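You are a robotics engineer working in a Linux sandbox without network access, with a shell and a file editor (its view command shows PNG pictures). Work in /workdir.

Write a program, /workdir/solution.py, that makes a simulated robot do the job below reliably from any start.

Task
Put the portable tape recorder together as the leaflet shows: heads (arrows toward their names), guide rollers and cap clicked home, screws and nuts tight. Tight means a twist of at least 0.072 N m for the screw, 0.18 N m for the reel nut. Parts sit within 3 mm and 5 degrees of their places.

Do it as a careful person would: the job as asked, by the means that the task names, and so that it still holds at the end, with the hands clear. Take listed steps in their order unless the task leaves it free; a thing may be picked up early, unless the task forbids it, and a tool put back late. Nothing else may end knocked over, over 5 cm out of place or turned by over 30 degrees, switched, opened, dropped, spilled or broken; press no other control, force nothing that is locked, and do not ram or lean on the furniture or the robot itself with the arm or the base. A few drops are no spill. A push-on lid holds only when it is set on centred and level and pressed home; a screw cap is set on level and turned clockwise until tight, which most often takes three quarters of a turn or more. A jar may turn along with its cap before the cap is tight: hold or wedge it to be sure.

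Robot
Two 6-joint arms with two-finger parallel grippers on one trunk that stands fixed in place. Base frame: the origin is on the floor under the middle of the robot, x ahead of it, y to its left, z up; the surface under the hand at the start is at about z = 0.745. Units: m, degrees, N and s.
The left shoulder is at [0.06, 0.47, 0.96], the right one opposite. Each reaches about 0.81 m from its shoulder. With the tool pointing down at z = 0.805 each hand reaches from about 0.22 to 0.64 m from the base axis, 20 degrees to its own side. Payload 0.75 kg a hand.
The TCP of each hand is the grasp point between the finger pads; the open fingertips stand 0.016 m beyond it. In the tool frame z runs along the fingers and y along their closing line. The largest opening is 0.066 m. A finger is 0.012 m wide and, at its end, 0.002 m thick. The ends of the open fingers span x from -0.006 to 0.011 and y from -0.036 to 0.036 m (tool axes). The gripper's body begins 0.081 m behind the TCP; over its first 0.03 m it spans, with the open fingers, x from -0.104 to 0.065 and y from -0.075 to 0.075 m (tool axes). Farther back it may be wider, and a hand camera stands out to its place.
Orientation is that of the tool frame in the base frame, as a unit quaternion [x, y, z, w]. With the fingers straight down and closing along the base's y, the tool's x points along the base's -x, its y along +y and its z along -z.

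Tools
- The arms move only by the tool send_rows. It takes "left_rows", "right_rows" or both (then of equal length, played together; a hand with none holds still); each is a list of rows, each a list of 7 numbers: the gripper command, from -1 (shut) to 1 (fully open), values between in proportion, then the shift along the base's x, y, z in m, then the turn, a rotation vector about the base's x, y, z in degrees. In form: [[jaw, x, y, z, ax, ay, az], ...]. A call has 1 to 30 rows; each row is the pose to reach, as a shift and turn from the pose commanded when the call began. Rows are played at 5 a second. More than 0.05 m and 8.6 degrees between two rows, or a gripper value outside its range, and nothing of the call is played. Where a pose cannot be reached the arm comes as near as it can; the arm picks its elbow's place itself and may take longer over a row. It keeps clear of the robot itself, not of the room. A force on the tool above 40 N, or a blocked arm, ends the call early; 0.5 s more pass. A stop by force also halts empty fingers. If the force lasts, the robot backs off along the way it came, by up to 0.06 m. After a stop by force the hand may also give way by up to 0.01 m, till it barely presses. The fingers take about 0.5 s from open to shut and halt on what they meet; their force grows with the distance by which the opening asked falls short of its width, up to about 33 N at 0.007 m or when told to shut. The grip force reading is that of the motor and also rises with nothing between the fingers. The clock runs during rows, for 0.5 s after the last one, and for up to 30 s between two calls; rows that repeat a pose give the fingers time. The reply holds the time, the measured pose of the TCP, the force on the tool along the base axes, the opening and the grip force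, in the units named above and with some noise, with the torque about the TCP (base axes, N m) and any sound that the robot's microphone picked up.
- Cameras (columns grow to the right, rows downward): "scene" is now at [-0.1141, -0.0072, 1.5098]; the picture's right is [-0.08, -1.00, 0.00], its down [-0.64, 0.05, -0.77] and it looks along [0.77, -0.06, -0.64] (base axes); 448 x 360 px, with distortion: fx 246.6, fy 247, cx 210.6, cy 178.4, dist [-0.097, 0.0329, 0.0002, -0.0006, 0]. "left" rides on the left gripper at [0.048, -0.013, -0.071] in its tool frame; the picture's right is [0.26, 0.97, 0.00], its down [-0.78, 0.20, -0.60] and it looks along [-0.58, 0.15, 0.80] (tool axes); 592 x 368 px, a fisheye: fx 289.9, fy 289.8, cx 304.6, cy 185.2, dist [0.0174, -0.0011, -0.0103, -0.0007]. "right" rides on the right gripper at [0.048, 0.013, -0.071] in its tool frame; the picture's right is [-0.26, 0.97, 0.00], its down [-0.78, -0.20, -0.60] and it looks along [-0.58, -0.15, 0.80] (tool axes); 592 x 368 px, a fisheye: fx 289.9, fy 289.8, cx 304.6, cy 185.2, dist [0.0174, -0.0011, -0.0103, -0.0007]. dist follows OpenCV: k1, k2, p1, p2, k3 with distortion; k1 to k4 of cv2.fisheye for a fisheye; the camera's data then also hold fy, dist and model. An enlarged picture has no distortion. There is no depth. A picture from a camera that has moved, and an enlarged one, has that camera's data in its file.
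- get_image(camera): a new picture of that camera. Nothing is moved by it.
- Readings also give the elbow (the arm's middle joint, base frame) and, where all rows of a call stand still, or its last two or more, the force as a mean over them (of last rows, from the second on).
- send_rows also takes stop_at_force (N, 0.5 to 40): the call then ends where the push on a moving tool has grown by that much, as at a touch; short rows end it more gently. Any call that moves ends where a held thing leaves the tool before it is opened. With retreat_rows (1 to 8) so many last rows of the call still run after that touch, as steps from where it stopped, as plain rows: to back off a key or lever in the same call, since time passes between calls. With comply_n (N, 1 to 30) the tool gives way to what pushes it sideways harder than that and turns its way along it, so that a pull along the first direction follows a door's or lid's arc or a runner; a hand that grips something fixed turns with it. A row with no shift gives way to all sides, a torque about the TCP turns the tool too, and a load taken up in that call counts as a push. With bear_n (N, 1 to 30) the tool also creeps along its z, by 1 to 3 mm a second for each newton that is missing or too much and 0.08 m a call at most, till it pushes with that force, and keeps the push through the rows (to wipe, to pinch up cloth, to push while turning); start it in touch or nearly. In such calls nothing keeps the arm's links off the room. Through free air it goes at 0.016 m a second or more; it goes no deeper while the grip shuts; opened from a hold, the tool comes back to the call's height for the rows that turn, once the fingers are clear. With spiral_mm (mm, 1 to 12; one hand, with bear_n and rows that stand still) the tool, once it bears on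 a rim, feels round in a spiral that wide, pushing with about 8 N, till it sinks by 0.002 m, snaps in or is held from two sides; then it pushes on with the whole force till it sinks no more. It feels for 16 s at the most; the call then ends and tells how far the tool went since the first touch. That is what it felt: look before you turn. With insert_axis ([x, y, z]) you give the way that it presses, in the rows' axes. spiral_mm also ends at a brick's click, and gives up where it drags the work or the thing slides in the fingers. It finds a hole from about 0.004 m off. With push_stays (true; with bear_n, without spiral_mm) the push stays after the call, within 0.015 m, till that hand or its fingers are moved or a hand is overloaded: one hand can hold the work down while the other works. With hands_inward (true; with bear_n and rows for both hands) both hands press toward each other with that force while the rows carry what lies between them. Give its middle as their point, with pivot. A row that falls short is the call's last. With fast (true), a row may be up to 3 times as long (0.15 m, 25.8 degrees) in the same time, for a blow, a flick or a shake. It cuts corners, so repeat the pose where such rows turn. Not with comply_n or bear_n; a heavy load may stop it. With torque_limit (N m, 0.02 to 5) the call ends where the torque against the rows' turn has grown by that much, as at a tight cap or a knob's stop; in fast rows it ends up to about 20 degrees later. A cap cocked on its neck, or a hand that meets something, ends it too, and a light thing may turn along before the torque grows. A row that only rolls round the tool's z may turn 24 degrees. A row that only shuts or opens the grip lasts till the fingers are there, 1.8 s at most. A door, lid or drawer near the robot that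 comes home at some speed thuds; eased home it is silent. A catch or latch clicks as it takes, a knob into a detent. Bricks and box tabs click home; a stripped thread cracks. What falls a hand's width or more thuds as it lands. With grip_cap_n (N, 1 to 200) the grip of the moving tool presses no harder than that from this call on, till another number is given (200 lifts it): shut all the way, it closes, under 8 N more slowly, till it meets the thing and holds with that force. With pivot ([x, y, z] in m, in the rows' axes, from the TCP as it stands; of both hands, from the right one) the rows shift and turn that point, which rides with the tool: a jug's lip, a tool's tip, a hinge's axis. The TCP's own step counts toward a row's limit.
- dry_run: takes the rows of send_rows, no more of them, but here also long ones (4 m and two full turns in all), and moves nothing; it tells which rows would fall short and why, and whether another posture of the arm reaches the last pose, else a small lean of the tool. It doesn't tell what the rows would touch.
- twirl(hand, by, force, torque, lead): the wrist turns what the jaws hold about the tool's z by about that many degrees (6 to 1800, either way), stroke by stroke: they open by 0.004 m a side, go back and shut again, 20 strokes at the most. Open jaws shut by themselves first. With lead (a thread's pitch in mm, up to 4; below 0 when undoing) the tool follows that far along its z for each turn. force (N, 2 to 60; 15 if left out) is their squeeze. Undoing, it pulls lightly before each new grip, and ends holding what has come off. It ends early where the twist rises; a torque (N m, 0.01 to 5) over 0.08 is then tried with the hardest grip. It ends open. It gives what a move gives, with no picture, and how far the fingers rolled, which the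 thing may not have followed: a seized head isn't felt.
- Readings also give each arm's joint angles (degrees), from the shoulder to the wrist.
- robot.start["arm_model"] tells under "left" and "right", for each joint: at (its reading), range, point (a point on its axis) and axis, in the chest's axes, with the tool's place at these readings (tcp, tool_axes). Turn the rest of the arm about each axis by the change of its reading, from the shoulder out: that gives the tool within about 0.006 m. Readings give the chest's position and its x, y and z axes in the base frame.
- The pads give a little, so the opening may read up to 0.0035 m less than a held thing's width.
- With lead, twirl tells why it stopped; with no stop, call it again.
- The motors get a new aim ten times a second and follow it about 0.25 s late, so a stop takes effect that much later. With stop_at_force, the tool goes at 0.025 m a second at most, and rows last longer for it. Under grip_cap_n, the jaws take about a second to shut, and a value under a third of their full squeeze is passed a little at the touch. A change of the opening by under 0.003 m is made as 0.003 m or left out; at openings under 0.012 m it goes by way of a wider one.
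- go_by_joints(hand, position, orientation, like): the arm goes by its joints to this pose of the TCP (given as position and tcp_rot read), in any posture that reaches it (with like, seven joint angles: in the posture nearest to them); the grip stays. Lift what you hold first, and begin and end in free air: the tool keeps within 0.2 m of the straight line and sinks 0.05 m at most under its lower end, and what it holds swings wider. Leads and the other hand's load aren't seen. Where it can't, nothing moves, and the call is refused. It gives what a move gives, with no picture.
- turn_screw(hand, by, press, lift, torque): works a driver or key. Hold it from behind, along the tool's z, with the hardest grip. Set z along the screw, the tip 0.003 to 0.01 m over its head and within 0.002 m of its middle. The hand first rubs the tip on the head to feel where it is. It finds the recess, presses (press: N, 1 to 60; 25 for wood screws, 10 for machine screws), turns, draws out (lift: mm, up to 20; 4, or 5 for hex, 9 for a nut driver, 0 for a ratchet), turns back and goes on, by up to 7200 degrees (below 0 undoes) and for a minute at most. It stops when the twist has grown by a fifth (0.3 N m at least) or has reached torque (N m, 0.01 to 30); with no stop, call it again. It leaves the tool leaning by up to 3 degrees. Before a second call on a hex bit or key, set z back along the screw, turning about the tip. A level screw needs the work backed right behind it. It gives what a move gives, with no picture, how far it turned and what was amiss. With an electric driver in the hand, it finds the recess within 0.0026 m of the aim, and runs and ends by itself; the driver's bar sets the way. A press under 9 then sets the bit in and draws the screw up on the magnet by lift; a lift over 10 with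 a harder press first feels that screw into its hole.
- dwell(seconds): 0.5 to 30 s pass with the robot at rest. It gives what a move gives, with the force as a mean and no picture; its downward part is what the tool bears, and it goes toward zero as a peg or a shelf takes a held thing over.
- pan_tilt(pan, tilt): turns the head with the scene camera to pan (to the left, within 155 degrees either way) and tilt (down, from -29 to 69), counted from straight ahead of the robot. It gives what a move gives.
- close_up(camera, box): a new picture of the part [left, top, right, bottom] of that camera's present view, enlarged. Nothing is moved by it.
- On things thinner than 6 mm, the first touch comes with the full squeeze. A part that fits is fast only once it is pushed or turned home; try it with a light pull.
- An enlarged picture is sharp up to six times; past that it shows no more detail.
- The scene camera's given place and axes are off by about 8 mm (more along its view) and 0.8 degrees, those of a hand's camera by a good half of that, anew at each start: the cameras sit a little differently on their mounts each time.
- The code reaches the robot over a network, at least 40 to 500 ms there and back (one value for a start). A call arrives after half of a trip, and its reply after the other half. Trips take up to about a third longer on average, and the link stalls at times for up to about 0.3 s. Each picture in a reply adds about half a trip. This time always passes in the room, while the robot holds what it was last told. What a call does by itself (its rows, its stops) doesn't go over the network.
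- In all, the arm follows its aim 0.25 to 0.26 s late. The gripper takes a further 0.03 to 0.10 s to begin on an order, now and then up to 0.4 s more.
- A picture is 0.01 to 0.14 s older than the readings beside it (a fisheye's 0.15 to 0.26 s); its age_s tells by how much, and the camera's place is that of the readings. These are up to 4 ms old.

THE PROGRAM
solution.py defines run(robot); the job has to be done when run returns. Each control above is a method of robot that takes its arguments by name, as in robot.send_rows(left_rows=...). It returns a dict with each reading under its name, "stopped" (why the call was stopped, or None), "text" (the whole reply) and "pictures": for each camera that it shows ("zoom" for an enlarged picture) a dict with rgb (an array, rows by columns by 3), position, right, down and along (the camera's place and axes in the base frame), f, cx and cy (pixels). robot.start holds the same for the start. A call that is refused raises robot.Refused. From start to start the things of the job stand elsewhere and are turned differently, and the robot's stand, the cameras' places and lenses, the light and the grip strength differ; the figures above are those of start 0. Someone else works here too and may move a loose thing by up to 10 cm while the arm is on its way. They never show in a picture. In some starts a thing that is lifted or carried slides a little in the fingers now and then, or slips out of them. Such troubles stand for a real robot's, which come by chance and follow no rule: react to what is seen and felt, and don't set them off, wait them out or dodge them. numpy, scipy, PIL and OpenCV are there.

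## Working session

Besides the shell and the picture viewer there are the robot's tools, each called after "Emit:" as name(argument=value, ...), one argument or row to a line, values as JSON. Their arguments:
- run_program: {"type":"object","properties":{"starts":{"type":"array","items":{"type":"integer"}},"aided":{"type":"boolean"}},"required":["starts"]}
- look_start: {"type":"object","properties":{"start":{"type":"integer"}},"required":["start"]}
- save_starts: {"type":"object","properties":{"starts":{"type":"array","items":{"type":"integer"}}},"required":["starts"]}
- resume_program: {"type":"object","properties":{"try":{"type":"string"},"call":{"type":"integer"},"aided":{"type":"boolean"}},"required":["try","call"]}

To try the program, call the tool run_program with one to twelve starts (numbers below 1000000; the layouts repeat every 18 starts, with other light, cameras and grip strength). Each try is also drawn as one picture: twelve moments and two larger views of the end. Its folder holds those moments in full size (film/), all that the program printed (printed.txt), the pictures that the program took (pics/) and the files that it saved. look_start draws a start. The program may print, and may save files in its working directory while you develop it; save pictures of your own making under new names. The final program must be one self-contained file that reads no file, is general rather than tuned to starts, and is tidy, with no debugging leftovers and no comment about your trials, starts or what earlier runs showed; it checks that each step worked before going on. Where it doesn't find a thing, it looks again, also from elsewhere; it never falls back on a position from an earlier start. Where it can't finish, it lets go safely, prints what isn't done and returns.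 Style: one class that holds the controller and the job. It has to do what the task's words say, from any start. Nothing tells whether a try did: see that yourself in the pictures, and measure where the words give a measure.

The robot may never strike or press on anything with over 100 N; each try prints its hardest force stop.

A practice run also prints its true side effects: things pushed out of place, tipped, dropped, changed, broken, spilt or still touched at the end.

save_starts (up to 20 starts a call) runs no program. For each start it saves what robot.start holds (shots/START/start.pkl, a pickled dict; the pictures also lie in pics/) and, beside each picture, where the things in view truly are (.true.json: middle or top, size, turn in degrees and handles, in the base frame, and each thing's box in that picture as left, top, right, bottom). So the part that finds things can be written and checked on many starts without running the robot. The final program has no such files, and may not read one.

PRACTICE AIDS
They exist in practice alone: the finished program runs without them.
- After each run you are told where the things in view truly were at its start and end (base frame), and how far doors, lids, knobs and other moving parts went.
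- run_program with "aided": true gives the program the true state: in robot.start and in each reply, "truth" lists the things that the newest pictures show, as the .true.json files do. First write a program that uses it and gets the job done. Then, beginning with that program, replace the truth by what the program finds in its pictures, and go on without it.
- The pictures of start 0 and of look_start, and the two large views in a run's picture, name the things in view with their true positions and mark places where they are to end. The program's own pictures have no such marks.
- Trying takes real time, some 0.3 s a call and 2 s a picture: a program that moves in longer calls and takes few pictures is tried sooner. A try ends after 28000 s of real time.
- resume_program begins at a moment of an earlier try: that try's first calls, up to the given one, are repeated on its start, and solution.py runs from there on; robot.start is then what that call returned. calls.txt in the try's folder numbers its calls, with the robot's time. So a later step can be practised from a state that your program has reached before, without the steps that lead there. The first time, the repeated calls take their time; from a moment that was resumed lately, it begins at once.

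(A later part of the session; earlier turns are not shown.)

```bash
cd /workdir/dev/src; cat d_plan.py; cat e_robot.py
```

```text
# ---------------------------------------------------------------- choosing grasps
# A relief is a map of the heights of everything on the table, in cells of a millimetre.

LEANS, TURNS = np.arange(-140, 141, 5), np.arange(-240, 241, 10)
PAD_MIDDLE, PAD_HALF, FINGERTIP = 2.9, 5, 16
PARKING_SPOTS = [(0.42, 0), (0.33, 0), (0.36, 0.14), (0.36, -0.14), (0.42, 0.3), (0.42, -0.3)]


def cells(points):
    return ((points[..., :2] - MAP_CORNER) / MM).astype(np.int32).clip(0, np.array(MAP_SIZE) - 1)


def heights_at(relief, points):
    cell = cells(points)
    return relief[cell[..., 0], cell[..., 1]]


def reliefs_of(floor, shape):
    """The relief with its things grown by 1, 4 and 12 mm."""
    relief = floor.copy()
    for body in sorted(lumps(shape), key=lambda body: body.points[:, 2].max()):
        cv2.fillConvexPoly(relief, cv2.convexHull(cells(body.points)[:, ::-1].copy()), float(body.points[:, 2].max()))
    return [cv2.dilate(relief, cv2.getStructuringElement(cv2.MORPH_ELLIPSE, (2 * grown + 1,) * 2)) for grown in (1, 4, 12)]


def headroom(relief, poses, points):
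    """For each pose, how far (mm) the lowest of some points that ride with it stays above a relief."""
    lowest = []
    for some in np.array_split(np.float32(poses), len(poses) // 1000 + 1):
        spots = np.float32(points) @ some[:, :3, :3].transpose(0, 2, 1) + some[:, None, :3, 3]
        lowest.append((spots[..., 2] - heights_at(relief, spots)).min(1))
    return np.concatenate(lowest) / MM


def tools_for(holds, leans, room, bite=9):
    """Tool poses that take holds with the middle of the pads, or nearer their lower corner where room (mm) is short,
    and no farther than `bite` from the fingertips."""
    tools = holds @ leaning(0, leans)
    sine, cosine = tools[..., 2, 0], np.maximum(-tools[..., 2, 2], 0.3)
    inset = np.minimum(PAD_HALF, 0.5 * room / np.maximum(abs(sine), 1e-3))
    x, z = PAD_MIDDLE - np.sign(sine) * (PAD_HALF - inset), FINGERTIP - np.minimum((room - inset * abs(sine)) / cosine, bite)
    tools[..., :3, 3] -= (x[..., None] * tools[..., :3, 0] + z[..., None] * tools[..., :3, 2]) * MM
    return tools


def rise_for(tools, relief, gap):
    """How far (mm) tool poses must be raised for the fingertips to clear a relief."""
    return np.maximum(-headroom(relief, tools, hand_points(gap)[0]), 0)


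def tool_costs(hand, tools, reliefs, gap, give=1):
    """How bad tool poses are for an arm, if they may be raised by `give` mm over what stands around; infinite if unfit."""
    flat = tools.reshape(-1, 4, 4)
    costs = ramp(180 - tilt_of(flat), 5, 61) + np.where(abs(flat[:, 2, 1]) < 0.25, 0, np.inf)
    able = np.isfinite(costs)
    costs[able] += strain(hand, flat[able])
    able = np.isfinite(costs)
    flat, body = flat[able], hand_points(gap)[1]
    needed, wished = (rise_for(flat, relief, gap) for relief in reliefs[:2])
    spare = [headroom(relief, flat, body) + wished.clip(max=give) for relief in reliefs]
    costs[able] += (np.where((needed > give) | (spare[0] < 1), np.inf, 0.15 * needed) + 0.1 * wished.clip(max=8)
                    + ((15 - spare[1]).clip(0, 25) / 12) ** 2 + 0.5 * (spare[2] < 3))
    return costs.reshape(tools.shape[:-2])


def copies(part, pose):
    """The poses that are the same as one, for a part that is symmetric about its axis."""
    return pose @ turn("z", np.arange(0, 360, part.period if abs(pose[2, 2]) > 0.9 else 360))


def nearest_copy(part, pose, other):
    alike = copies(part, pose)
    return alike[np.einsum("kij,ij->k", alike[:, :3, :3], other[:3, :3]).argmax()]


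def grasp_costs(part, poses, reliefs, give=1):
    """Costs by pose, hand, hold and lean."""
    tools = tools_for((poses[:, None] @ part.holds)[:, :, None], LEANS, part.room, part.bite)
    return np.stack([tool_costs(hand, tools, reliefs, part.width + 9, give) for hand in HANDS], 1)


def seat_costs(seat, recorder, reliefs):
    """The poses in which a part may go onto its seat, in the recorder's frame, and their costs by grasp."""
    part, yaws = KINDS[seat.name], np.arange(0, 360, 10 if seat.name != "head cover" else 360)
    goals = seat.pose @ turn("z", yaws)
    costs = grasp_costs(part, recorder @ shift(z=seat.rest * (seat.task == "screw")) @ goals, reliefs)
    if seat.task == "screw":
        costs = np.max([np.roll(costs, back, 0) for back in range(6)], 0)
    elif seat.task == "click" and part.period == 360:
        askew = abs(wrapped(yaws))[:, None, None, None]
        costs += np.where(askew <= 10, 0.15 * askew, 14 + askew / 100) + 1.5 * (LEANS > 0)
    return goals, costs


def within_reach(recorder, floor):
    """Whether the hands can serve all seats of a recorder that stands so."""
    shape = placed(RECORDER.shape, recorder)
    for each in SEATS:
        if seat_costs(each, recorder, reliefs_of(floor, shape))[1].min() > 4.5:
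            return False
        shape += placed(KINDS[each.name].shape, recorder @ each.pose)
    return True


def pin_grasps(recorder, reliefs):
    """The best pair of pins to tow the recorder by: a grasp for each hand, in the recorder's frame."""
    options = []
    for part, x, y in PIN_PAIRS:
        total, grasps = 0, {}
        for index, side in enumerate(np.sign(recorder[1, 0]) * np.array([1, -1])):
            poses = shift(side * x, y) @ turn("z", np.arange(0, 360, 10))
            costs = grasp_costs(part, recorder @ poses, reliefs)[:, index]
            yaw, hold, lean = np.unravel_index(costs.argmin(), costs.shape)
            grasps[HANDS[index]] = tools_for(poses[yaw] @ part.holds[hold], LEANS[lean], part.room, part.bite)
            total += costs.min()
        options.append(SimpleNamespace(cost=total, grasps=grasps))
    return min(options, key=lambda option: option.cost)


def footprint(part):
    """Points all through a part."""
    points = []
    for body in lumps(part.shape):
        points += [np.linspace(body.points.mean(0), corner, 2 + int(part.radius / 0.008)) for corner in body.points]
    return np.unique((np.vstack(points) / 0.004).round() * 0.004, axis=0)


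def parking_poses(part, relief, bare):
    """Ways to put a part down on the bare table or on the deck: for each of some spots and rests, one for each turn."""
    grid = np.stack(np.mgrid[0.25:0.66:0.008, -0.44:0.44:0.008], -1).reshape(-1, 2)
    yaws, points, groups = np.arange(0, 360, 15), footprint(part), []
    for height, anchors in ((TABLE, PARKING_SPOTS), (TABLE + DECK, PARKING_SPOTS[:1])):
        even = abs(relief - height) < MM
        space = np.minimum(cv2.distanceTransform(np.uint8(even), cv2.DIST_L2, 3) - 10,
                           cv2.distanceTransform(np.uint8(bare | (height > TABLE)), cv2.DIST_L2, 3) - 12)
        spots = grid[heights_at(space, grid) > 0]
        for rest in part.rests if len(spots) else ():
            turns = turn("z", yaws * (part.period == 360 or rest[2, 2] < 0.9)) @ rest
            outlines = [cv2.convexHull(np.float32(carry(each, points)[:, :2]))[:, 0] for each in turns]
            clear = np.array([heights_at(space, spots[:, None] + np.vstack(np.linspace(each, np.roll(each, 1, 0), 8))).min(1)
                              for each in outlines])
            for anchor in anchors:
                merit = np.where(clear > 0, np.minimum(clear, 20) * MM, -1) - 0.2 * np.linalg.norm(spots - anchor, axis=1)
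                poses = turn("z", yaws) @ rest
                poses[:, :3, 3] += np.c_[spots[merit.argmax(1)], np.full(len(yaws), height)]
                groups.append(poses[merit.max(1) > -0.04])
    return [each for each in groups if len(each)]


def first_leg(part, pose, goals, goal_costs, reliefs, bare=None, barred=()):
    """The first move on the cheapest way from a resting pose to one of the goals, if need be over bare spots on the table."""
    starts = copies(part, pose)
    give = min(np.ptp(carry(pose, corners_of(part.shape))[:, 2]) / MM / 2 - 1, 9)
    start_costs = grasp_costs(part, starts, reliefs, give)
    for leg in barred:
        start_costs[:, HANDS.index(leg.hand), :, abs(LEANS - leg.lean) < 8] += 1.5
    ends, end_costs = goals, goal_costs
    if bare is not None and (start_costs.min(0) + goal_costs.min(0)).min() > 3:
        groups = parking_poses(part, reliefs[0], bare)
        spots = np.concatenate(groups or [np.zeros((0, 4, 4))])
        costs = grasp_costs(part, spots, reliefs) + 2.0 * (spots[:, 2, 3] > TABLE + DECK / 2)[:, None, None, None]
        leaving = np.concatenate([np.broadcast_to(block.min(0), block.shape) if part.period < 90 and abs(each[0, 2, 2]) > 0.9
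                                  else block for each, block in zip(groups, np.split(costs, np.cumsum([len(g) for g in groups])))]
                                 or [costs])
        ends = np.concatenate([goals, spots])
        for _ in range(3):
            onward = (leaving + end_costs.min(0)).min((1, 2, 3)) + 2.5
            end_costs = np.concatenate([goal_costs, costs + onward[:, None, None, None]])
    totals = start_costs.min(0) + end_costs.min(0)
    hand, hold, lean = np.unravel_index(totals.argmin(), totals.shape)
    start, end = (each[:, hand, hold, lean].argmin() for each in (start_costs, end_costs))
    rise = rise_for(tools_for(starts[start] @ part.holds[hold], LEANS[[lean]], part.room, part.bite), reliefs[1], part.width + 9)[0]
    return SimpleNamespace(cost=totals.min(), rise=min(rise, give), hand=HANDS[hand], hold=part.holds[hold], lean=LEANS[lean],
                           start=starts[start], end=ends[end], last=end < len(goals))


def best_stroke(part, pose, reliefs, penalty, anywhere):
    """The hand, grasp and turn (degrees) that turn a fitted part best, with a penalty for each of the TURNS."""
    costs = grasp_costs(part, pose @ turn("z", np.arange(0, 360, 10)), reliefs)
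    back, forth = (np.maximum.accumulate([np.roll(costs, -way * step, 0) for step in range(25)]) for way in (-1, 1))
    totals = np.concatenate([back[:0:-1], forth])[:, :36 if anywhere else 1] + penalty[:, None, None, None, None]
    by, start, hand, hold, lean = np.unravel_index(totals.argmin(), totals.shape)
    return SimpleNamespace(cost=totals.min(), hand=HANDS[hand], by=TURNS[by],
                           grasp=tools_for(turn("z", 10 * start) @ part.holds[hold], LEANS[lean], part.room, part.bite))


# ---------------------------------------------------------------- the robot

LAG = np.radians([[-0.2, -1.6, -0.55, -0.12, -0.3, -0.12], [0.2, -0.5, -0.1, 0.12, -0.05, 0.12]])
LAG_RANGE = np.radians(1.3)
PLAY = np.radians([0.4, 1.0, 0.5, 0.3, 0.25, 0.25])
STIFFNESS = np.array([100, 255, 180, 60, 110, 15])
READ_SIGNS = {"left": (-1, 1, 1, -1, 1, -1), "right": (1, 1, 1, 1, 1, 1)}
TIP = shift(z=15)
LEAN_BACK = {"left": frame(origin=(0.2, 0.68, 1)) @ leaning(55, 0), "right": frame(origin=(0.2, -0.68, 1)) @ leaning(-55, 0)}
OFFSETS, MOUNT = {"left": slice(0, 6), "right": slice(12, 18)}, {"left": slice(6, 12), "right": slice(18, 24)}
FLEX, PLACE = slice(24, 30), slice(30, 36)
FLEX_SPREAD = spread(0.7, 0.3)
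TILE = np.array([90, 72])


class Mishap(Exception):
    """A step did not work out; the job looks again and tries anew."""


def loose_thing(name, pose, height):
    """A thing's pose is in the world while it lies about, in the tool's frame while held, and in the recorder's on its seat."""
    return SimpleNamespace(name=name, kind=THINGS[name], pose=pose, level=height, seat=None, latched=False, done=False)


def doubt_about(part, pose, millimetres, degrees):
    """The covariance, in a part's frame, of steps about its middle along and around the base's axes."""
    return seen_from(inv(pose) @ frame(origin=carry(pose, part.middle)), spread(millimetres, degrees))


def line(start, end, millimetres, degrees=7.5):
    """Evenly spaced poses from one pose (left out) to another."""
    step = apart(start, end)
    count = int(max(np.linalg.norm(step[:3]) / MM / millimetres, np.degrees(np.linalg.norm(step[3:])) / degrees)) + 1
    return [nudged(start, step * (i + 1) / count) for i in range(count)]


def jacobian(hand, joints):
    """The tool's shift and turn, in the base's axes, for a turn of each joint."""
    tool, moved = tool_at(hand, joints), tool_at(hand, joints + 1e-5 * np.eye(6))
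    return np.c_[moved[:, :3, 3] - tool[:3, 3], rotvec(moved[:, :3, :3] @ tool[:3, :3].T)].T / 1e-5


class Assembler:
    """The controller and the job."""

    def __init__(self, robot):
        self.robot, self.reply = robot, robot.start
        self.arms = {hand: SimpleNamespace(aim=self.joints(hand), lag=LAG.copy(), rising=np.ones(6, bool), jaw=1.0, parked=False,
                                           mount=inv(self.read_pose(hand)) @ camera_pose(robot.start["pictures"][hand]))
                     for hand in HANDS}
        self.mats = dict.fromkeys(HANDS + ("scene",), np.array([4.8, -0.1, -0.15]))
        self.errors, self.doubt = np.zeros(36), np.zeros((36, 36))
        self.surveyed, self.head_error, self.looked_from = None, None, np.eye(4)
        self.floor, self.bare = np.full(MAP_SIZE, TABLE, np.float32), np.zeros(MAP_SIZE, bool)
        self.things, self.refuted, self.barred = [], [], []
        self.held, self.offered, self.leg = None, None, None
        self.snapped, self.moored = False, False

    # ---- where the hands and the recorder are

    def read_pose(self, hand):
        return frame(Rotation.from_quat(self.reply[hand + "_tcp_rot"]).as_matrix(), self.reply[hand + "_position"])

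    def joints(self, hand):
        """The motors' angles, made finer than their readings with the help of the tool's pose."""
        angles = np.radians(np.delete(self.reply[hand + "_joint angles"], 2)) * READ_SIGNS[hand]
        tool, pose = tool_at(hand, angles), self.read_pose(hand)
        miss = np.r_[pose[:3, 3] - tool[:3, 3], rotvec(pose[:3, :3] @ tool[:3, :3].T)]
        weights = np.array([5, 5, 5, 0.8, 0.8, 0.8])
        gain = jacobian(hand, angles) * weights[:, None]
        return angles + np.linalg.solve(gain.T @ gain + np.eye(6), gain.T @ (miss * weights))

    def gap(self, hand):
        return self.reply[hand + "_width"] / MM

    def tool(self, hand, errors=None, joints=None):
        """Where the tool truly is, as far as the pictures have told."""
        errors = self.errors if errors is None else errors
        joints = self.joints(hand) if joints is None else joints
        return nudged(tool_at(hand, joints + errors[OFFSETS[hand]]), errors[FLEX])

    def mount(self, hand, errors=None):
        return nudged(self.arms[hand].mount, (self.errors if errors is None else errors)[MOUNT[hand]])

    def recorder(self, errors=None):
        return nudged(self.surveyed, (self.errors if errors is None else errors)[PLACE])

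    def scenery(self, *without):
        """The shapes of the recorder and of the things that lie about or are fitted, in the world."""
        return placed(lumps(RECORDER.shape), self.recorder()) + [
            body for thing in self.things if not any(thing is other for other in without)
            for body in placed(lumps(thing.kind.shape), self.pose_of(thing))]
< truncated lines 281-495 >
...s((36, 36)), None
        gain = np.array([apart(guess, predict(self.errors + step)) for step in 1e-5 * np.eye(36)]).T / 1e-5
        pushed[PLACE, PLACE] = spread((8, 8, 0), (0, 0, 2.5))
        for doubt, needed in ((self.doubt, 0), (2 * self.doubt, 0), (self.doubt + pushed, 0.7)):
            covariance = gain @ doubt @ gain.T + spread(0.15, 0.08)
            wide = best or np.trace(covariance[3:, 3:]) > np.radians(0.75) ** 2
            found = fit(view, shape, view.pose @ guess, covariance, 8 if wide else 0)
            if not best or found.score > max(best[0].score + 0.1, needed):
                best = found, doubt, covariance
            if best[0].score > 0.68:
                break
        found, doubt, covariance = best
        if found.score < least:
            return False
        spreads = doubt @ gain.T
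        self.errors = self.errors + spreads @ np.linalg.solve(covariance, apart(view.pose @ guess, found.pose))
        self.doubt = doubt - spreads @ np.linalg.solve(np.eye(6) + found.information @ covariance, found.information) @ spreads.T
        return True

    def sight_recorder(self, view, least=0.4):
        hand, joints, (things, shape) = view.hand, self.joints(view.hand), self.landmarks()
        return self.observe(self.restated(view, *things), shape, lambda errors: inv(
            self.tool(hand, errors, joints) @ self.mount(hand, errors)) @ self.recorder(errors), least)

    def sight_fingers(self, view):
        """The black fingers show best in a picture whose bright parts are flattened."""
        dark = make_view(dict(rgb=np.minimum(view.rgb, np.uint8(np.percentile(view.rgb, 60) * 0.6)), f=view.f,
                              cx=view.centre[0], cy=view.centre[1]), view.pose)
        return self.observe(dark, fingers_shape(self.gap(view.hand)), lambda errors: inv(self.mount(view.hand, errors)), 0.8)

    def hover(self, hand, point, side=0, lean=-30, backs=(110, 150, 190)):
        """Holds the open hand so that its camera looks at a point."""
        outward = np.degrees(np.arctan2(*(point - SHOULDER[hand])[1::-1]))
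        options = np.array([frame(origin=point) @ leaning(outward + side + 180 * (lean < 0) + veer, np.sign(lean) * tilt)
                            @ turn("y", -20) @ shift(z=-back) @ turn("y", 20)
                            for veer in (0, -15, 15) for tilt in abs(lean) + np.array([0, 10, 20, 30]) for back in backs])
        costs = tool_costs(hand, options, self.reliefs(), 66) + 0.015 * np.arange(len(options))
        if not np.isfinite(costs.min()):
            raise Mishap("a place to look from is out of reach")
        self.travel(hand, options[costs.argmin()], 66)

    def calibrate(self, hand):
        """Learns the camera's mount from the fingers, and the joints' offsets from the recorder seen in several postures."""
        middle, sights = self.recorder()[:3, 3] + (-0.04, 0.05 if hand == "left" else -0.05, 0), 0
        for side, lean in ((0, -30), (35, 25), (-35, -40)):
            self.hover(hand, middle, side, lean)
            view = self.look(hand, (120, 0, 488, 368))
            self.sight_fingers(view)
            sights += self.sight_recorder(view, 0.55)
        if sights < 2:
            raise Mishap(f"the {hand} camera does not make out the recorder")

    # ---- surveying the table

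    def overview(self):
        """One sharp picture of the table from the head, with the arms out of its way."""
        for hand in HANDS:
            self.park(hand)
        picture = self.robot.get_image(camera="scene")["pictures"]["scene"]
        whole = make_view(picture, camera_pose(picture))
        spots = pixels(whole, level(oblong(190, 850, -560, 600), TABLE / MM)).clip(0, whole.size)
        columns, rows = (np.linspace(low, high - tile, int(np.ceil((high - low - 4) / (tile - 4)))).astype(int).tolist()
                         for low, high, tile in zip(spots.min(0), spots.max(0), TILE))
        picture = stitch([self.robot.close_up(camera="scene", box=[x, y, *(TILE + (x, y)).tolist()])["pictures"]["zoom"]
                          for y in rows for x in columns])
        view = make_view(picture, camera_pose(picture))
        self.paint(view, "scene")
        view.table = table_mask(view)
        blank(view, ~view.table)
        return view

    def spot_recorder(self, view):
        """The recorder's pose as the head's camera has it."""
        shape = self.landmarks()[1]
        if self.head_error is not None:
            found = fit(view, shape, inv(self.head_error) @ self.recorder(), spread((6, 6, 0.3), (0.05, 0.05, 2)), 6)
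            if found.score > 0.6:
                return found.pose
        found = find_recorder(view)
        if not found or found.score < 0.45:
            raise Mishap("the recorder is not to be seen")
        return found.pose

    def learn_robot(self, view, seen):
        """Starts the estimate of all errors afresh from a first sight of the recorder."""
        self.errors, self.doubt = np.zeros(36), np.zeros((36, 36))
        self.surveyed = frame(righted(seen)[:3, :3], ground(view, pixels(view, seen[:3, 3]), TABLE + DECK))
        self.doubt[PLACE, PLACE] = spread((14, 14, 1), (0.1, 0.1, 1.5))
        for hand in HANDS:
            self.doubt[OFFSETS[hand], OFFSETS[hand]] = np.diag(np.radians([0.5, 0.5, 0.5, 1.5, 1.5, 3.5]) ** 2)
            self.doubt[MOUNT[hand], MOUNT[hand]] = spread((3.5, 3.5, 6), 0.6)
        for hand in HANDS:
            self.calibrate(hand)

    def survey(self):
        """Finds the recorder and all loose things anew. The first time, it has the arms calibrated on the recorder."""
        self.things = [thing for thing in self.things if thing.seat]
        view = self.overview()
        seen, first = self.spot_recorder(view), self.head_error is None
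        if first:
            self.learn_robot(view, seen)
        else:
            moved = apart(self.recorder(), self.head_error @ seen) * (1, 1, 0, 0, 0, 1)
            if np.linalg.norm(moved[:2]) > 6 * MM or abs(moved[5]) > np.radians(2):
                self.surveyed = nudged(self.recorder(), moved) @ inv(self.recorder()) @ self.surveyed
                self.doubt[PLACE, PLACE] += spread((4, 4, 0), (0, 0, 1))
        self.head_error = self.recorder() @ inv(seen)
        view.pose = self.head_error @ view.pose
        self.list_things(view, first)

    def list_things(self, view, first):
        """Lists the parts that are still to be fitted. Those that do not show clearly on the table may lie on the deck."""
        wanted, scenery = [seat.name for seat in SEATS if not self.thing_on(seat)], self.scenery()
        blank(view, silhouette(view, scenery, 3))
        found = [(name, each, TABLE) for name, each in find_things(view, wanted + list(CLUTTER), TABLE, self.refuted)]
        self.floor, self.bare = floor_of(view, view.table)
        unsure = Counter(wanted) - Counter(name for name, each, _ in found if each.merit > 1.15)
        if unsure and not first:
            self.paint(view, "scene", True)
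            blank(view, ~silhouette(view, placed(DECK_TOP, self.recorder())) | silhouette(view, scenery[1:], 2))
            found += [(name, each, TABLE + DECK) for name, each in find_things(view, unsure.elements(), TABLE + DECK, self.refuted)]
        wanted += CLUTTER
        for name, each, height in sorted(found, key=lambda option: -option[1].merit):
            if name in wanted:
                wanted.remove(name)
                self.things.append(loose_thing(name, each.pose, height))

    def search(self, name):
        """Looks for a part with the hands' cameras, where the head's may not see it."""
        x, y, _ = self.recorder()[:3, 3]
        beside = [(x + ahead, y + side * aside) for side in (1, -1) for ahead, aside in ((0, 0.24), (0.16, 0.12))]
        for spot in beside[:2] + [(0.29, aside) for aside in (0.35, 0.17, 0, -0.17, -0.35)] + beside[2:]:
            hand = HANDS[int(spot[1] < 0)]
            with suppress(Mishap):
                self.hover(hand, np.r_[spot, TABLE], backs=(180, 220))
                view = self.look(hand, (130, 0, 480, 350))
                self.paint(view, hand)
                blank(view, silhouette(view, view.screens + self.scenery(), 8))
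                for _, found in find_things(view, [name], TABLE, self.refuted):
                    if found.merit > 1.1:
                        self.things.append(loose_thing(name, found.pose, TABLE))
                        return
        raise Mishap(f"the {name} is nowhere to be seen")

    # ---- taking and placing

    def sight_resting(self, view, thing):
        """Finds a loose thing in a hand's view, near where it was last seen; False if it lies otherwise than thought."""
        part, before, others = thing.kind, thing.pose, self.scenery(thing)
        self.paint(view, view.hand, thing.level > TABLE)
        blank(view, silhouette(view, view.screens) | silhouette(view, others) & ~silhouette(view, placed(part.shape, before), 25))
        view.screens += others
        if part.radius > 0.05:
            found = fit(view, part.shape, before, doubt_about(part, before, (5, 5, 1.5), (0.5, 0.5, 4)), 6)
            found.colour = match(view, part, [found.pose], 0)[0][0]
        else:
            place = np.r_[carry(before, part.middle)[:2], thing.level]
            found = find(view, part, part.rests + part.perches, place, 0.02, ((2, 2, 1.5), (0.5, 0.5, 6)), 0, before)
        if found.colour + found.score < 1:
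            self.refuted.append((thing.name, before[:3, 3]))
            raise Mishap(f"the {thing.name} is not where it was")
        thing.pose = nearest_copy(part, found.pose, before)
        return np.degrees(np.linalg.norm(apart(before, thing.pose)[3:])) < 25

    def visit(self, thing, spot):
        """A hand's view from above a spot on the table, in which a loose thing is found anew."""
        hand = HANDS[int(spot[1] < 0)]
        self.hover(hand, spot, backs=(130, 170))
        view = self.look(hand, (110, 0, 500, 368))
        self.sight_resting(view, thing)
        return view

    def sight_cover(self, thing):
        """Looks at the cover from beside it, to tell its open side from its closed one."""
        evidence = 0
        for spot in sorted(carry(thing.pose, [(0, side * 0.09, 0) for side in (-1, 1)]), key=lambda spot: spot[0]):
            if abs(evidence) < 0.1:
                evidence += closed_side(self.visit(thing, spot), thing.pose)
        thing.pose = thing.pose @ turn("z", 180 * (evidence < 0))

    def take(self, thing, leg):
        """Grips a resting thing as planned, after two looks from ever nearer; False if it lies otherwise than thought."""
        hand, part = leg.hand, thing.kind
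        thing.pose, leg.name, self.leg = leg.start, thing.name, leg

        def grasp(back=0, up=0):
            return shift(z=up + leg.rise) @ tools_for(thing.pose @ leg.hold, leg.lean, part.room, part.bite) @ shift(z=-back)

        self.travel(hand, grasp(40, 20), min(part.width + 30, 66))
        if not self.sight_resting(self.look(hand), thing):
            return False
        self.settle(hand, grasp(10, 12), 1.5, gap=min(part.width + 9, 66))
        view = self.look(hand, (185, 40, 425, 280))
        view.screens += self.scenery(thing)
        found = fit(view, part.shape, thing.pose, doubt_about(part, thing.pose, (1, 1, 0.8), (0.5, 0.5, 1.5)), 0)
        if found.score > 0.35:
            thing.pose = nearest_copy(part, found.pose, thing.pose)
        self.settle(hand, grasp(4, 8), 0.6)
        self.settle(hand, grasp(), 0.6, 4)
        self.grip(hand, 0)
        leg.start, thing.pose, self.held = thing.pose, inv(self.tool(hand)) @ thing.pose, thing
        thing.pose[1, 3] -= (thing.pose @ leg.hold)[1, 3]
        self.check_grip(hand, thing)
        self.lift(hand, 15)
        return True

    def holds(self, hand, thing):
        return abs(self.gap(hand) - thing.kind.width + 1.5) < 3.5 + 0.04 * thing.kind.width

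    def check_grip(self, hand, thing):
        if not self.holds(hand, thing):
            raise Mishap(f"the {thing.name} is not between the fingers")

    def sight_held(self, view, loose):
        """Measures how the held thing sits between the fingers."""
        thing, tool = self.held, self.tool(view.hand)
        self.check_grip(view.hand, thing)
        self.restated(view, thing)
        for doubt in (spread((1.5, 0.4, 1.5), (2, 4, 2)) if loose else spread((0.6, 0.3, 0.6), (1, 1.5, 1)),
                      spread((3, 0.4, 3), (2, 12, 2))):
            found = fit(view, thing.kind.shape, tool @ thing.pose, seen_from(inv(thing.pose) @ shift(z=12), doubt), 4)
            if found.score > (0.3 if doubt[0, 0] < (2 * MM) ** 2 else 0.45):
                thing.pose = inv(tool) @ found.pose
            if found.score > 0.55:
                break

    def release(self, hand):
        """Opens a little, then draws the hand straight up."""
        thing, tool = self.held, self.tool(hand)
        self.grip(hand, min(thing.kind.width + 9, 66))
        thing.pose, self.held = tool @ thing.pose, None
        self.lift(hand, 25)

    def put_down(self, hand, pose):
        thing = self.held
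        self.travel(hand, shift(z=20) @ pose @ inv(thing.pose))
        self.sight_held(self.look(hand), True)
        goal = pose @ inv(thing.pose)
        self.settle(hand, shift(z=6) @ goal, 2)
        self.follow(hand, line(self.tool(hand), shift(z=-1.5) @ goal, 3))
        self.release(hand)
        thing.pose, thing.level = pose, TABLE + DECK * (pose[2, 3] > TABLE + DECK / 2)

    def fetch(self, seat):
        """Takes a part for a seat in a grasp that suits it, handing it over or turning it on the table if need be."""
        if not any(thing.name == seat.name and not thing.seat for thing in self.things):
            self.search(seat.name)
        if seat.name == "head cover":
            self.sight_cover(next(thing for thing in self.things if thing.name == seat.name))
        barred = [leg for leg in self.barred if leg.name == seat.name]
        for attempt in range(8):
            options = []
            for thing in self.things:
                if thing.name == seat.name and not thing.seat:
                    reliefs = self.reliefs(thing)
                    goals, costs = seat_costs(seat, self.recorder(), reliefs)
                    options.append((first_leg(thing.kind, thing.pose, self.recorder() @ goals, costs, reliefs, self.bare, barred), thing))
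            leg, thing = min(options, key=lambda option: option[0].cost)
            if not np.isfinite(leg.cost):
                if attempt > 1:
                    raise Mishap(f"there is no way to bring the {seat.name} to its place")
                self.visit(thing, thing.pose[:3, 3])
            elif self.take(thing, leg):
                if leg.last:
                    return leg.hand, inv(self.recorder()) @ leg.end
                self.put_down(leg.hand, leg.end)
        raise Mishap(f"the {seat.name} could not be brought into a fit grasp")
```

```bash
cd /workdir/dev/src; cat f_job.py
```

```text
    # ---- bringing a held part onto its seat

    def over(self, seat, goal, height):
        """The tool's pose that holds the part so high (mm) over its goal; on its way in, over the hole that it passes."""
        aside, mouth = np.zeros(2), seat.pose @ shift(z=seat.clear)
        for thing in self.things:
            if thing.seat and thing.name == seat.through and height > seat.clear - 3:
                aside = 0.7 * (thing.pose @ inv(thing.seat.pose) @ mouth - mouth)[:2, 3] / MM
        return self.recorder() @ shift(*aside, height) @ goal @ inv(self.held.pose)

    def height_above(self, hand, goal):
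        """How far (mm) the held part is above its goal."""
        return (self.tool(hand) @ self.held.pose - self.recorder() @ goal)[2, 3] / MM

    def sight_both(self, hand, seat, loose):
        view = self.look(hand)
        self.sight_held(view, loose)
        self.sight_recorder(view)
        for thing in self.things:
            if thing.seat and thing.name == seat.through:
                self.measure(view, thing)

    def offer(self, hand, seat, goal):
        """Holds the part in line with its seat, just clear of the pin or hole."""
        self.travel(hand, self.over(seat, goal, seat.clear + 20))
        self.offered = SimpleNamespace(thing=self.held, seat=seat, pose=shift(z=seat.rest) @ goal, hand=hand)
        for loose, height, within in ((True, 7, 1), (False, 3, 0.5)):
            self.sight_both(hand, seat, loose)
            self.settle(hand, self.over(seat, goal, seat.clear + height), within, 6)

    def slide(self, hand, seat, goal):
        """Lowers the held part to where it rests. Caught at the mouth, it circles; farther down, it is pushed harder."""
        radii, pushes = [1.2, 2.2, 3], [6, 10, 15]
        for depth in (0.5, 2.8):
            self.creep(hand, self.over(seat, goal, max(seat.clear - depth, seat.rest)), 0.6, 4)
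        while (height := self.height_above(hand, goal)) > seat.rest + 1:
            self.check_grip(hand, self.held)
            self.follow(hand, line(self.over(seat, goal, height), self.over(seat, goal, max(height - 5, seat.rest - 3)), 2))
            now = self.height_above(hand, goal)
            if now > max(height - 1.5, seat.rest + 1):
                if now > seat.clear - 4 and radii:
                    circle = disc(radii.pop(0), corners=8)
                    self.follow(hand, [shift(*spot) @ self.over(seat, goal, now - 1) for spot in (*circle / 2, *circle, (0, 0))], pushes=3)
                elif now <= seat.clear - 4 and pushes:
                    self.follow(hand, [self.over(seat, goal, now - 1)] * 3, pushes=pushes.pop(0))
                else:
                    return now < seat.rest + 3.5
        return True

    def press(self, hand, most):
        """Pushes straight down ever harder, till a snap is heard."""
        aim = self.tool(hand)
        for push in np.linspace(10, most, 5):
            if self.snapped or self.follow(hand, [aim] * 3, pushes=push - np.array([4, 2, 0])):
                break
            aim[2, 3] = self.tool(hand)[2, 3]
        self.follow(hand, [self.tool(hand)] * 2)
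        return self.snapped

    def press_in(self, hand, seat, goal):
        """Presses the held part into its catch, setting it straight before each push; False if it stands on the rim."""
        for most in (26, 30, 34):
            self.sight_both(hand, seat, most > 26)
            if most > 26 and self.height_above(hand, goal) > seat.clear - 2:
                return False
            self.settle(hand, self.over(seat, goal, min(self.height_above(hand, goal), seat.rest)), 0.7, 4)
            self.held.latched = self.press(hand, most)
            if self.held.latched:
                break
        if self.held.latched and self.held.kind.period == 360:
            self.sight_both(hand, seat, True)
            self.follow(hand, [self.over(seat, goal, self.height_above(hand, goal))] * 4, pushes=(4, 4, 8, 12))
        return True

    def swing(self, hand, seat, by, drop=0, push=0):
        """Turns the gripped part about its seat's axis."""
        start, centre = self.tool(hand), (self.recorder() @ seat.pose)[:3, 3]
        shares = np.linspace(0, 1, int(abs(by) / 8) + 3)[1:]
        self.follow(hand, [shift(z=-drop * share) @ swung(start, centre, by * share) for share in shares], pushes=push)

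    def insert(self, seat):
        """Fetches a part and slides it onto its seat; there it is clicked in, or started on its thread."""
        hand, goal = self.fetch(seat)
        thing, self.snapped = self.held, False
        clicks = seat.task == "click" and (thing.kind.period < 360 or abs(yaw_of(goal)) < 15)
        for _ in range(3):
            self.offer(hand, seat, goal)
            if self.slide(hand, seat, goal) and (not clicks or self.press_in(hand, seat, goal)):
                break
            self.lift(hand, seat.clear + 5 - self.height_above(hand, goal))
        else:
            raise Mishap(f"the {seat.name} does not go onto its place")
        if seat.task == "screw":
            self.swing(hand, seat, -50, 1, 4)
        self.follow(hand, [self.tool(hand)])
        self.release(hand)
        thing.pose, thing.seat = inv(self.recorder()) @ thing.pose, seat
        self.inspect(hand, thing)
        self.leg, self.offered, self.barred = None, None, []

    # ---- working on a part that is on its seat

    def height_of(self, thing):
        return (thing.pose - thing.seat.pose)[2, 3] / MM

    def upright(self, thing):
        """The pose in the world that a fitted part has when it stands straight on its seat."""
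        yaw = yaw_of(thing.pose) * (thing.kind.period > 90)
        return self.recorder() @ thing.seat.pose @ shift(z=self.height_of(thing)) @ turn("z", yaw)

    def measure(self, view, thing):
        """Measures how a part sits on its seat; False if it does not show there."""
        part, guess, loose = thing.kind, self.upright(thing), 1.5 if thing.name == "head cover" else 0.5
        self.restated(view, thing)
        found = fit(view, part.shape, guess, spread((loose, loose, 2), (loose ** -1, loose ** -1, 5)), 4)
        if thing.seat.task == "click" and part.period == 360 and not thing.latched:
            self.paint(view, view.hand)
            found = find(view, part, [np.eye(4)], guess[:3, 3], 0.002, ((1, 1, 2), (5, 5, 6)), 2)
        pose = inv(self.recorder()) @ found.pose
        shows = (found.score > (0.25 if thing.name == "screw" or thing.latched else 0.42)
                 and np.linalg.norm((pose - thing.seat.pose)[:2, 3]) < 4 * MM and tilt_of(pose) < 14)
        if shows:
            thing.pose = pose
        return shows

    def inspect(self, hand, thing):
        """Looks at a part on its seat. One that is not there is struck off."""
        view = self.look(hand)
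        self.sight_recorder(view)
        if not self.measure(view, thing):
            self.offered = SimpleNamespace(thing=thing, seat=thing.seat, pose=thing.pose, hand=hand)
            self.things = [other for other in self.things if other is not thing]
            raise Mishap(f"the {thing.name} does not show on its place")

    def plan_stroke(self, thing, pose, penalty):
        stroke = best_stroke(thing.kind, pose, self.reliefs(thing), penalty, thing.kind.period < 90)
        if not np.isfinite(stroke.cost):
            raise Mishap(f"the {thing.name} cannot be gripped on its place")
        return stroke

    def clasp(self, thing, stroke):
        """Grips a fitted part."""
        hand = stroke.hand
        self.travel(hand, shift(z=22) @ self.upright(thing) @ stroke.grasp, min(thing.kind.width + 9, 66))
        self.inspect(hand, thing)
        self.settle(hand, shift(z=8) @ self.upright(thing) @ stroke.grasp, 0.8)
        self.settle(hand, self.upright(thing) @ stroke.grasp, 0.7, 4)
        self.grip(hand, 0)
        self.check_grip(hand, thing)

    def unclasp(self, hand, thing):
        self.grip(hand, min(thing.kind.width + 9, 66))
        self.lift(hand, 22)
        self.inspect(hand, thing)

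    def set_home(self, thing):
        """Sees that a loosely fitting part is all the way down."""
        if self.height_of(thing) > 2.5:
            stroke = self.plan_stroke(thing, self.upright(thing), abs(TURNS))
            self.clasp(thing, stroke)
            self.follow(stroke.hand, line(self.tool(stroke.hand), shift(z=-self.height_of(thing)) @ self.tool(stroke.hand), 1), pushes=6)
            thing.pose[2, 3] = thing.seat.pose[2, 3] + MM
            self.unclasp(stroke.hand, thing)
        if self.height_of(thing) > 2.8:
            raise Mishap(f"the {thing.name} does not go all the way down")

    def aim_head(self, thing):
        """Turns a head's arrow toward its name, or as far that way as the hand can; once there, presses it home."""
        left = abs(wrapped(yaw_of(thing.pose) + TURNS))
        stroke = self.plan_stroke(thing, self.upright(thing), left / 40 + 2 * (left > 7) + abs(TURNS) / 500)
        self.clasp(thing, stroke)
        left, self.snapped = wrapped(yaw_of(thing.pose) + stroke.by), False
        by = stroke.by - left * (abs(left) < 12)
        self.swing(stroke.hand, thing.seat, by + np.sign(by), 0, 2)
        thing.pose = thing.pose @ turn("z", by)
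        if abs(left) < 12 and not thing.latched and self.press(stroke.hand, 32):
            thing.latched, thing.pose[2, 3] = True, thing.seat.pose[2, 3]
        self.unclasp(stroke.hand, thing)

    def push_home(self, thing):
        """Presses on a part from above with the fingertips."""
        gap = 14 if thing.name == "guide roller" else 1
        top = shift(z=corners_of(thing.kind.shape)[:, 2].max() / MM)
        grasps = tools_for((top @ turn("z", np.arange(0, 360, 10)))[:, None], LEANS, 0.01).reshape(-1, 4, 4)
        costs = np.array([tool_costs(hand, shift(z=2) @ self.upright(thing) @ grasps, self.reliefs(), gap) for hand in HANDS])
        if not np.isfinite(costs.min()):
            raise Mishap(f"the top of the {thing.name} is out of reach")
        hand, grasp, self.snapped = HANDS[costs.min(1).argmin()], grasps[costs.min(0).argmin()], False
        self.travel(hand, shift(z=20) @ self.upright(thing) @ grasp, 40)
        self.inspect(hand, thing)
        self.settle(hand, shift(z=4) @ self.upright(thing) @ grasp, 0.8, gap=gap)
        self.creep(hand, shift(z=-2) @ self.upright(thing) @ grasp, 0.8)
        if self.press(hand, 22 if thing.latched else 37):
            thing.latched, thing.pose[2, 3] = True, thing.seat.pose[2, 3]
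        self.lift(hand, 22)
        self.grip(hand, 40)
        self.inspect(hand, thing)

    def click(self, thing):
        """Sees that a part is clicked home, and that a head's arrow points at its name. A part that stays down after
        two of the hardest pushes is home, even if its snap was not heard."""
        head, twists, pushes = thing.kind.period == 360, 0, 0
        while twists + pushes < 6:
            askew = abs(wrapped(yaw_of(thing.pose))) * head
            thing.latched |= pushes > 1 and askew < 10 and self.height_of(thing) < 1.5
            aimed = askew < (2.5 if twists < 2 else 4)
            if thing.latched and aimed and (pushes or head * tilt_of(thing.pose) < 2):
                return
            if thing.latched and not aimed or head and not thing.latched and (askew > 10 or twists < pushes):
                self.aim_head(thing)
                twists += 1
            else:
                self.push_home(thing)
                pushes += 1
        raise Mishap(f"the {thing.name} does not click home")

    def twist_on(self, hand, seat):
        """The clockwise twist (N m) that the hand exerts about a seat's axis."""
        lever = self.tool(hand)[:3, 3] - (self.recorder() @ seat.pose)[:3, 3]
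        return (self.reply[hand + "_moment"] + np.cross(lever, self.reply[hand + "_ft_force"]))[2]

    def tighten(self, thing):
        """Turns a screw or nut clockwise, stroke by stroke, till it is down and the fingers slip on it. If the twist never
        tells so, it has been turned on well past the length of its thread."""
        seat, (lowest, slip) = thing.seat, (0.9, 0.15) if thing.name == "screw" else (0, 0.26)
        stroke = self.plan_stroke(thing, self.recorder() @ seat.pose, np.where(TURNS < 0, 200 / abs(TURNS + 0.01), np.inf))
        hand, angles = stroke.hand, np.linspace(0, stroke.by, 2 * int(-stroke.by / 16) + 3)

        def tool(angle, up=0):
            return shift(z=up + max(lowest - self.height_of(thing), 0)) @ self.upright(thing) @ turn("z", angle) @ stroke.grasp

        self.clasp(thing, stroke)
        advance, left, stiff = -stroke.by / 360 * seat.pitch, seat.rest + 2, 0
        for count in itertools.count(1):
            left = min(left, self.height_of(thing) + 2.5)
            thing.pose[2, 3] -= np.clip(self.height_of(thing), 0, advance) * MM
            self.follow(hand, [tool(angle) for angle in angles[1:]], 0, pushes=2)
            if self.holds(hand, thing):
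                left, stiff = left - advance, (stiff + 1) * (self.twist_on(hand, seat) > slip and self.height_of(thing) < 1.5)
            if left < 0 or stiff > 2 or count * advance > seat.rest + 5:
                break
            self.glide(hand, [tool(angle, 5) for angle in angles[::-2]] + [tool(0, 3)] * 2, thing.kind.width + 12, fast=True)
            if count % 4 == 0:
                self.inspect(hand, thing)
            self.creep(hand, tool(0), 1, 3)
        self.unclasp(hand, thing)
        if self.height_of(thing) > 2 or not stiff and (left > 0 or thing.name == "reel nut"):
            raise Mishap(f"the {thing.name} is not tight yet")

    # ---- bringing the recorder within reach

    def berth(self):
        """The pose nearest to the robot, square to it, to which only loose parts are in the recorder's way."""
        here = self.recorder()
        fixed = [body for thing in self.things if thing.name in CLUTTER for body in placed(thing.kind.shape, thing.pose)]
        relief, way = reliefs_of(self.floor, fixed)[1], -unit(here[:2, 3])
        for length in np.arange(np.clip(np.hypot(*here[:2, 3]) / MM - 520, 40, 125), 30, -5):
            berth = shift(*way * length) @ here @ turn("z", -wrapped(yaw_of(here), 90))
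            outline = carry(berth, level(np.vstack([np.linspace((-150, y), (150, y), 60) for y in (-117, 105)]), 0))
            if np.percentile(heights_at(relief, outline), 90) < TABLE + 3 * MM:
                return berth
        raise Mishap("there is no room to bring the recorder nearer")

    def clear_way(self, berth):
        """Sets aside the parts that the recorder would run into, or come too near to."""
        case = np.vstack([level(oblong(-150, 150, -117, 105), z) for z in (-69, 4)])
        swept = lump(np.vstack([carry(self.recorder(), case), carry(berth, case)]))
        arrived = reliefs_of(self.floor * 0, placed(RECORDER.shape, shift(x=-20) @ berth))[2]
        for thing in [thing for thing in self.things if thing.name in KINDS and not thing.seat]:
            if heights_at(arrived, carry(thing.pose, footprint(thing.kind))).any():
                later = reliefs_of(self.floor, self.scenery(thing) + swept)
                spots = np.concatenate(parking_poses(thing.kind, later[0], self.bare))
                for _ in range(3):
                    leg = first_leg(thing.kind, thing.pose, spots, grasp_costs(thing.kind, spots, later), self.reliefs(thing))
                    if np.isfinite(leg.cost) and self.take(thing, leg):
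                        self.put_down(leg.hand, leg.end)
                        break
        self.leg = None

    def tow(self, berth):
        """Draws the recorder along the table with both hands, by a pair of its pins."""
        pins = pin_grasps(self.recorder(), self.reliefs())
        if not np.isfinite(pins.cost):
            raise Mishap("the recorder's pins are out of reach")
        for hand, grasp in pins.grasps.items():
            self.travel(hand, shift(z=30) @ self.recorder() @ grasp, 24, hand == HANDS[0])
            self.sight_recorder(self.look(hand))
            self.settle(hand, self.recorder() @ grasp, 1, 5)
            self.grip(hand, 0)
            if self.gap(hand) < 2:
                raise Mishap("the pin is not between the fingers")
        ways = {hand: 1.05 * ((berth - self.recorder()) @ grasp)[:3, 3] for hand, grasp in pins.grasps.items()}
        self.play({hand: [frame(origin=way * share) @ tool_at(hand, self.arms[hand].aim) for share in np.linspace(0, 1, 31)[1:]]
                   for hand, way in ways.items()})
        for hand in HANDS:
            self.follow(hand, [self.tool(hand)])
        for hand in HANDS:
            self.grip(hand, 24)
            self.lift(hand, 35)

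    def draw_nearer(self):
        """Sees that all seats of the recorder are within reach."""
        for _ in range(3):
            if within_reach(self.recorder(), self.floor):
                self.moored = True
                return
            berth = self.berth()
            self.clear_way(berth)
            self.tow(berth)
            self.survey()
        raise Mishap("the recorder does not come within reach")

    # ---- the job

    def next_seat(self):
        """The first seat in the leaflet's order that needs work. Screws and nuts are started in pairs, then tightened."""
        for step in LEAFLET:
            unfinished = [seat for seat in step if not (self.thing_on(seat) and self.thing_on(seat).done)]
            if unfinished:
                return min(unfinished, key=lambda seat: seat.task == "screw" and bool(self.thing_on(seat)))
        return None

    def advance(self, seat):
        thing = self.thing_on(seat)
        if thing:
            {"set": self.set_home, "click": self.click, "screw": self.tighten}[seat.task](thing)
            thing.done = True
        elif self.moored:
            self.insert(seat)
        else:
            self.draw_nearer()

    def let_go(self):
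        """Puts what is held back where it was taken, and opens and raises the hands."""
        if self.held and self.holds(self.leg.hand, self.held):
            self.offered = None
            with suppress(Mishap):
                self.lift(self.leg.hand, 40)
                self.put_down(self.leg.hand, self.leg.start)
        self.things, self.held = [thing for thing in self.things if thing is not self.held], None
        for hand in HANDS:
            if not self.arms[hand].parked:
                self.grip(hand, min(self.gap(hand) + 10, 66))
                self.follow(hand, line(self.tool(hand), shift(z=30) @ self.tool(hand), 7))

    def recover(self):
        """Frees the hands and takes stock. A part that was lost over its seat may have landed on it."""
        self.let_go()
        self.barred += [self.leg] * bool(self.leg)
        offered, self.offered, self.leg = self.offered, None, None
        if offered:
            thing = offered.thing
            thing.seat, thing.pose = offered.seat, offered.pose
            self.things = [other for other in self.things if other is not thing] + [thing]
            with suppress(Mishap):
                self.hover(offered.hand, self.pose_of(thing)[:3, 3], backs=(70, 100))
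                self.inspect(offered.hand, thing)
            self.offered = None
        self.survey()

    def run(self):
        """Works through the leaflet. After a mishap it takes stock and goes on from what it then finds."""
        self.reply = self.robot.pan_tilt(pan=0, tilt=48)
        mishaps, shaken = Counter(), True
        while (seat := self.next_seat()) and mishaps[id(seat)] < 8:
            try:
                if shaken:
                    self.recover()
                else:
                    self.advance(seat)
                shaken = False
            except (Mishap, self.robot.Refused, ValueError) as mishap:
                print(f"{seat.name}: {mishap}")
                mishaps[id(seat)] += 1
                shaken = True
        if self.next_seat():
            self.let_go()
            print("Not done:", ", ".join(seat.name for seat in SEATS if not (self.thing_on(seat) and self.thing_on(seat).done)))
        for hand in HANDS:
            self.park(hand)


def run(robot):
    Assembler(robot).run()
```

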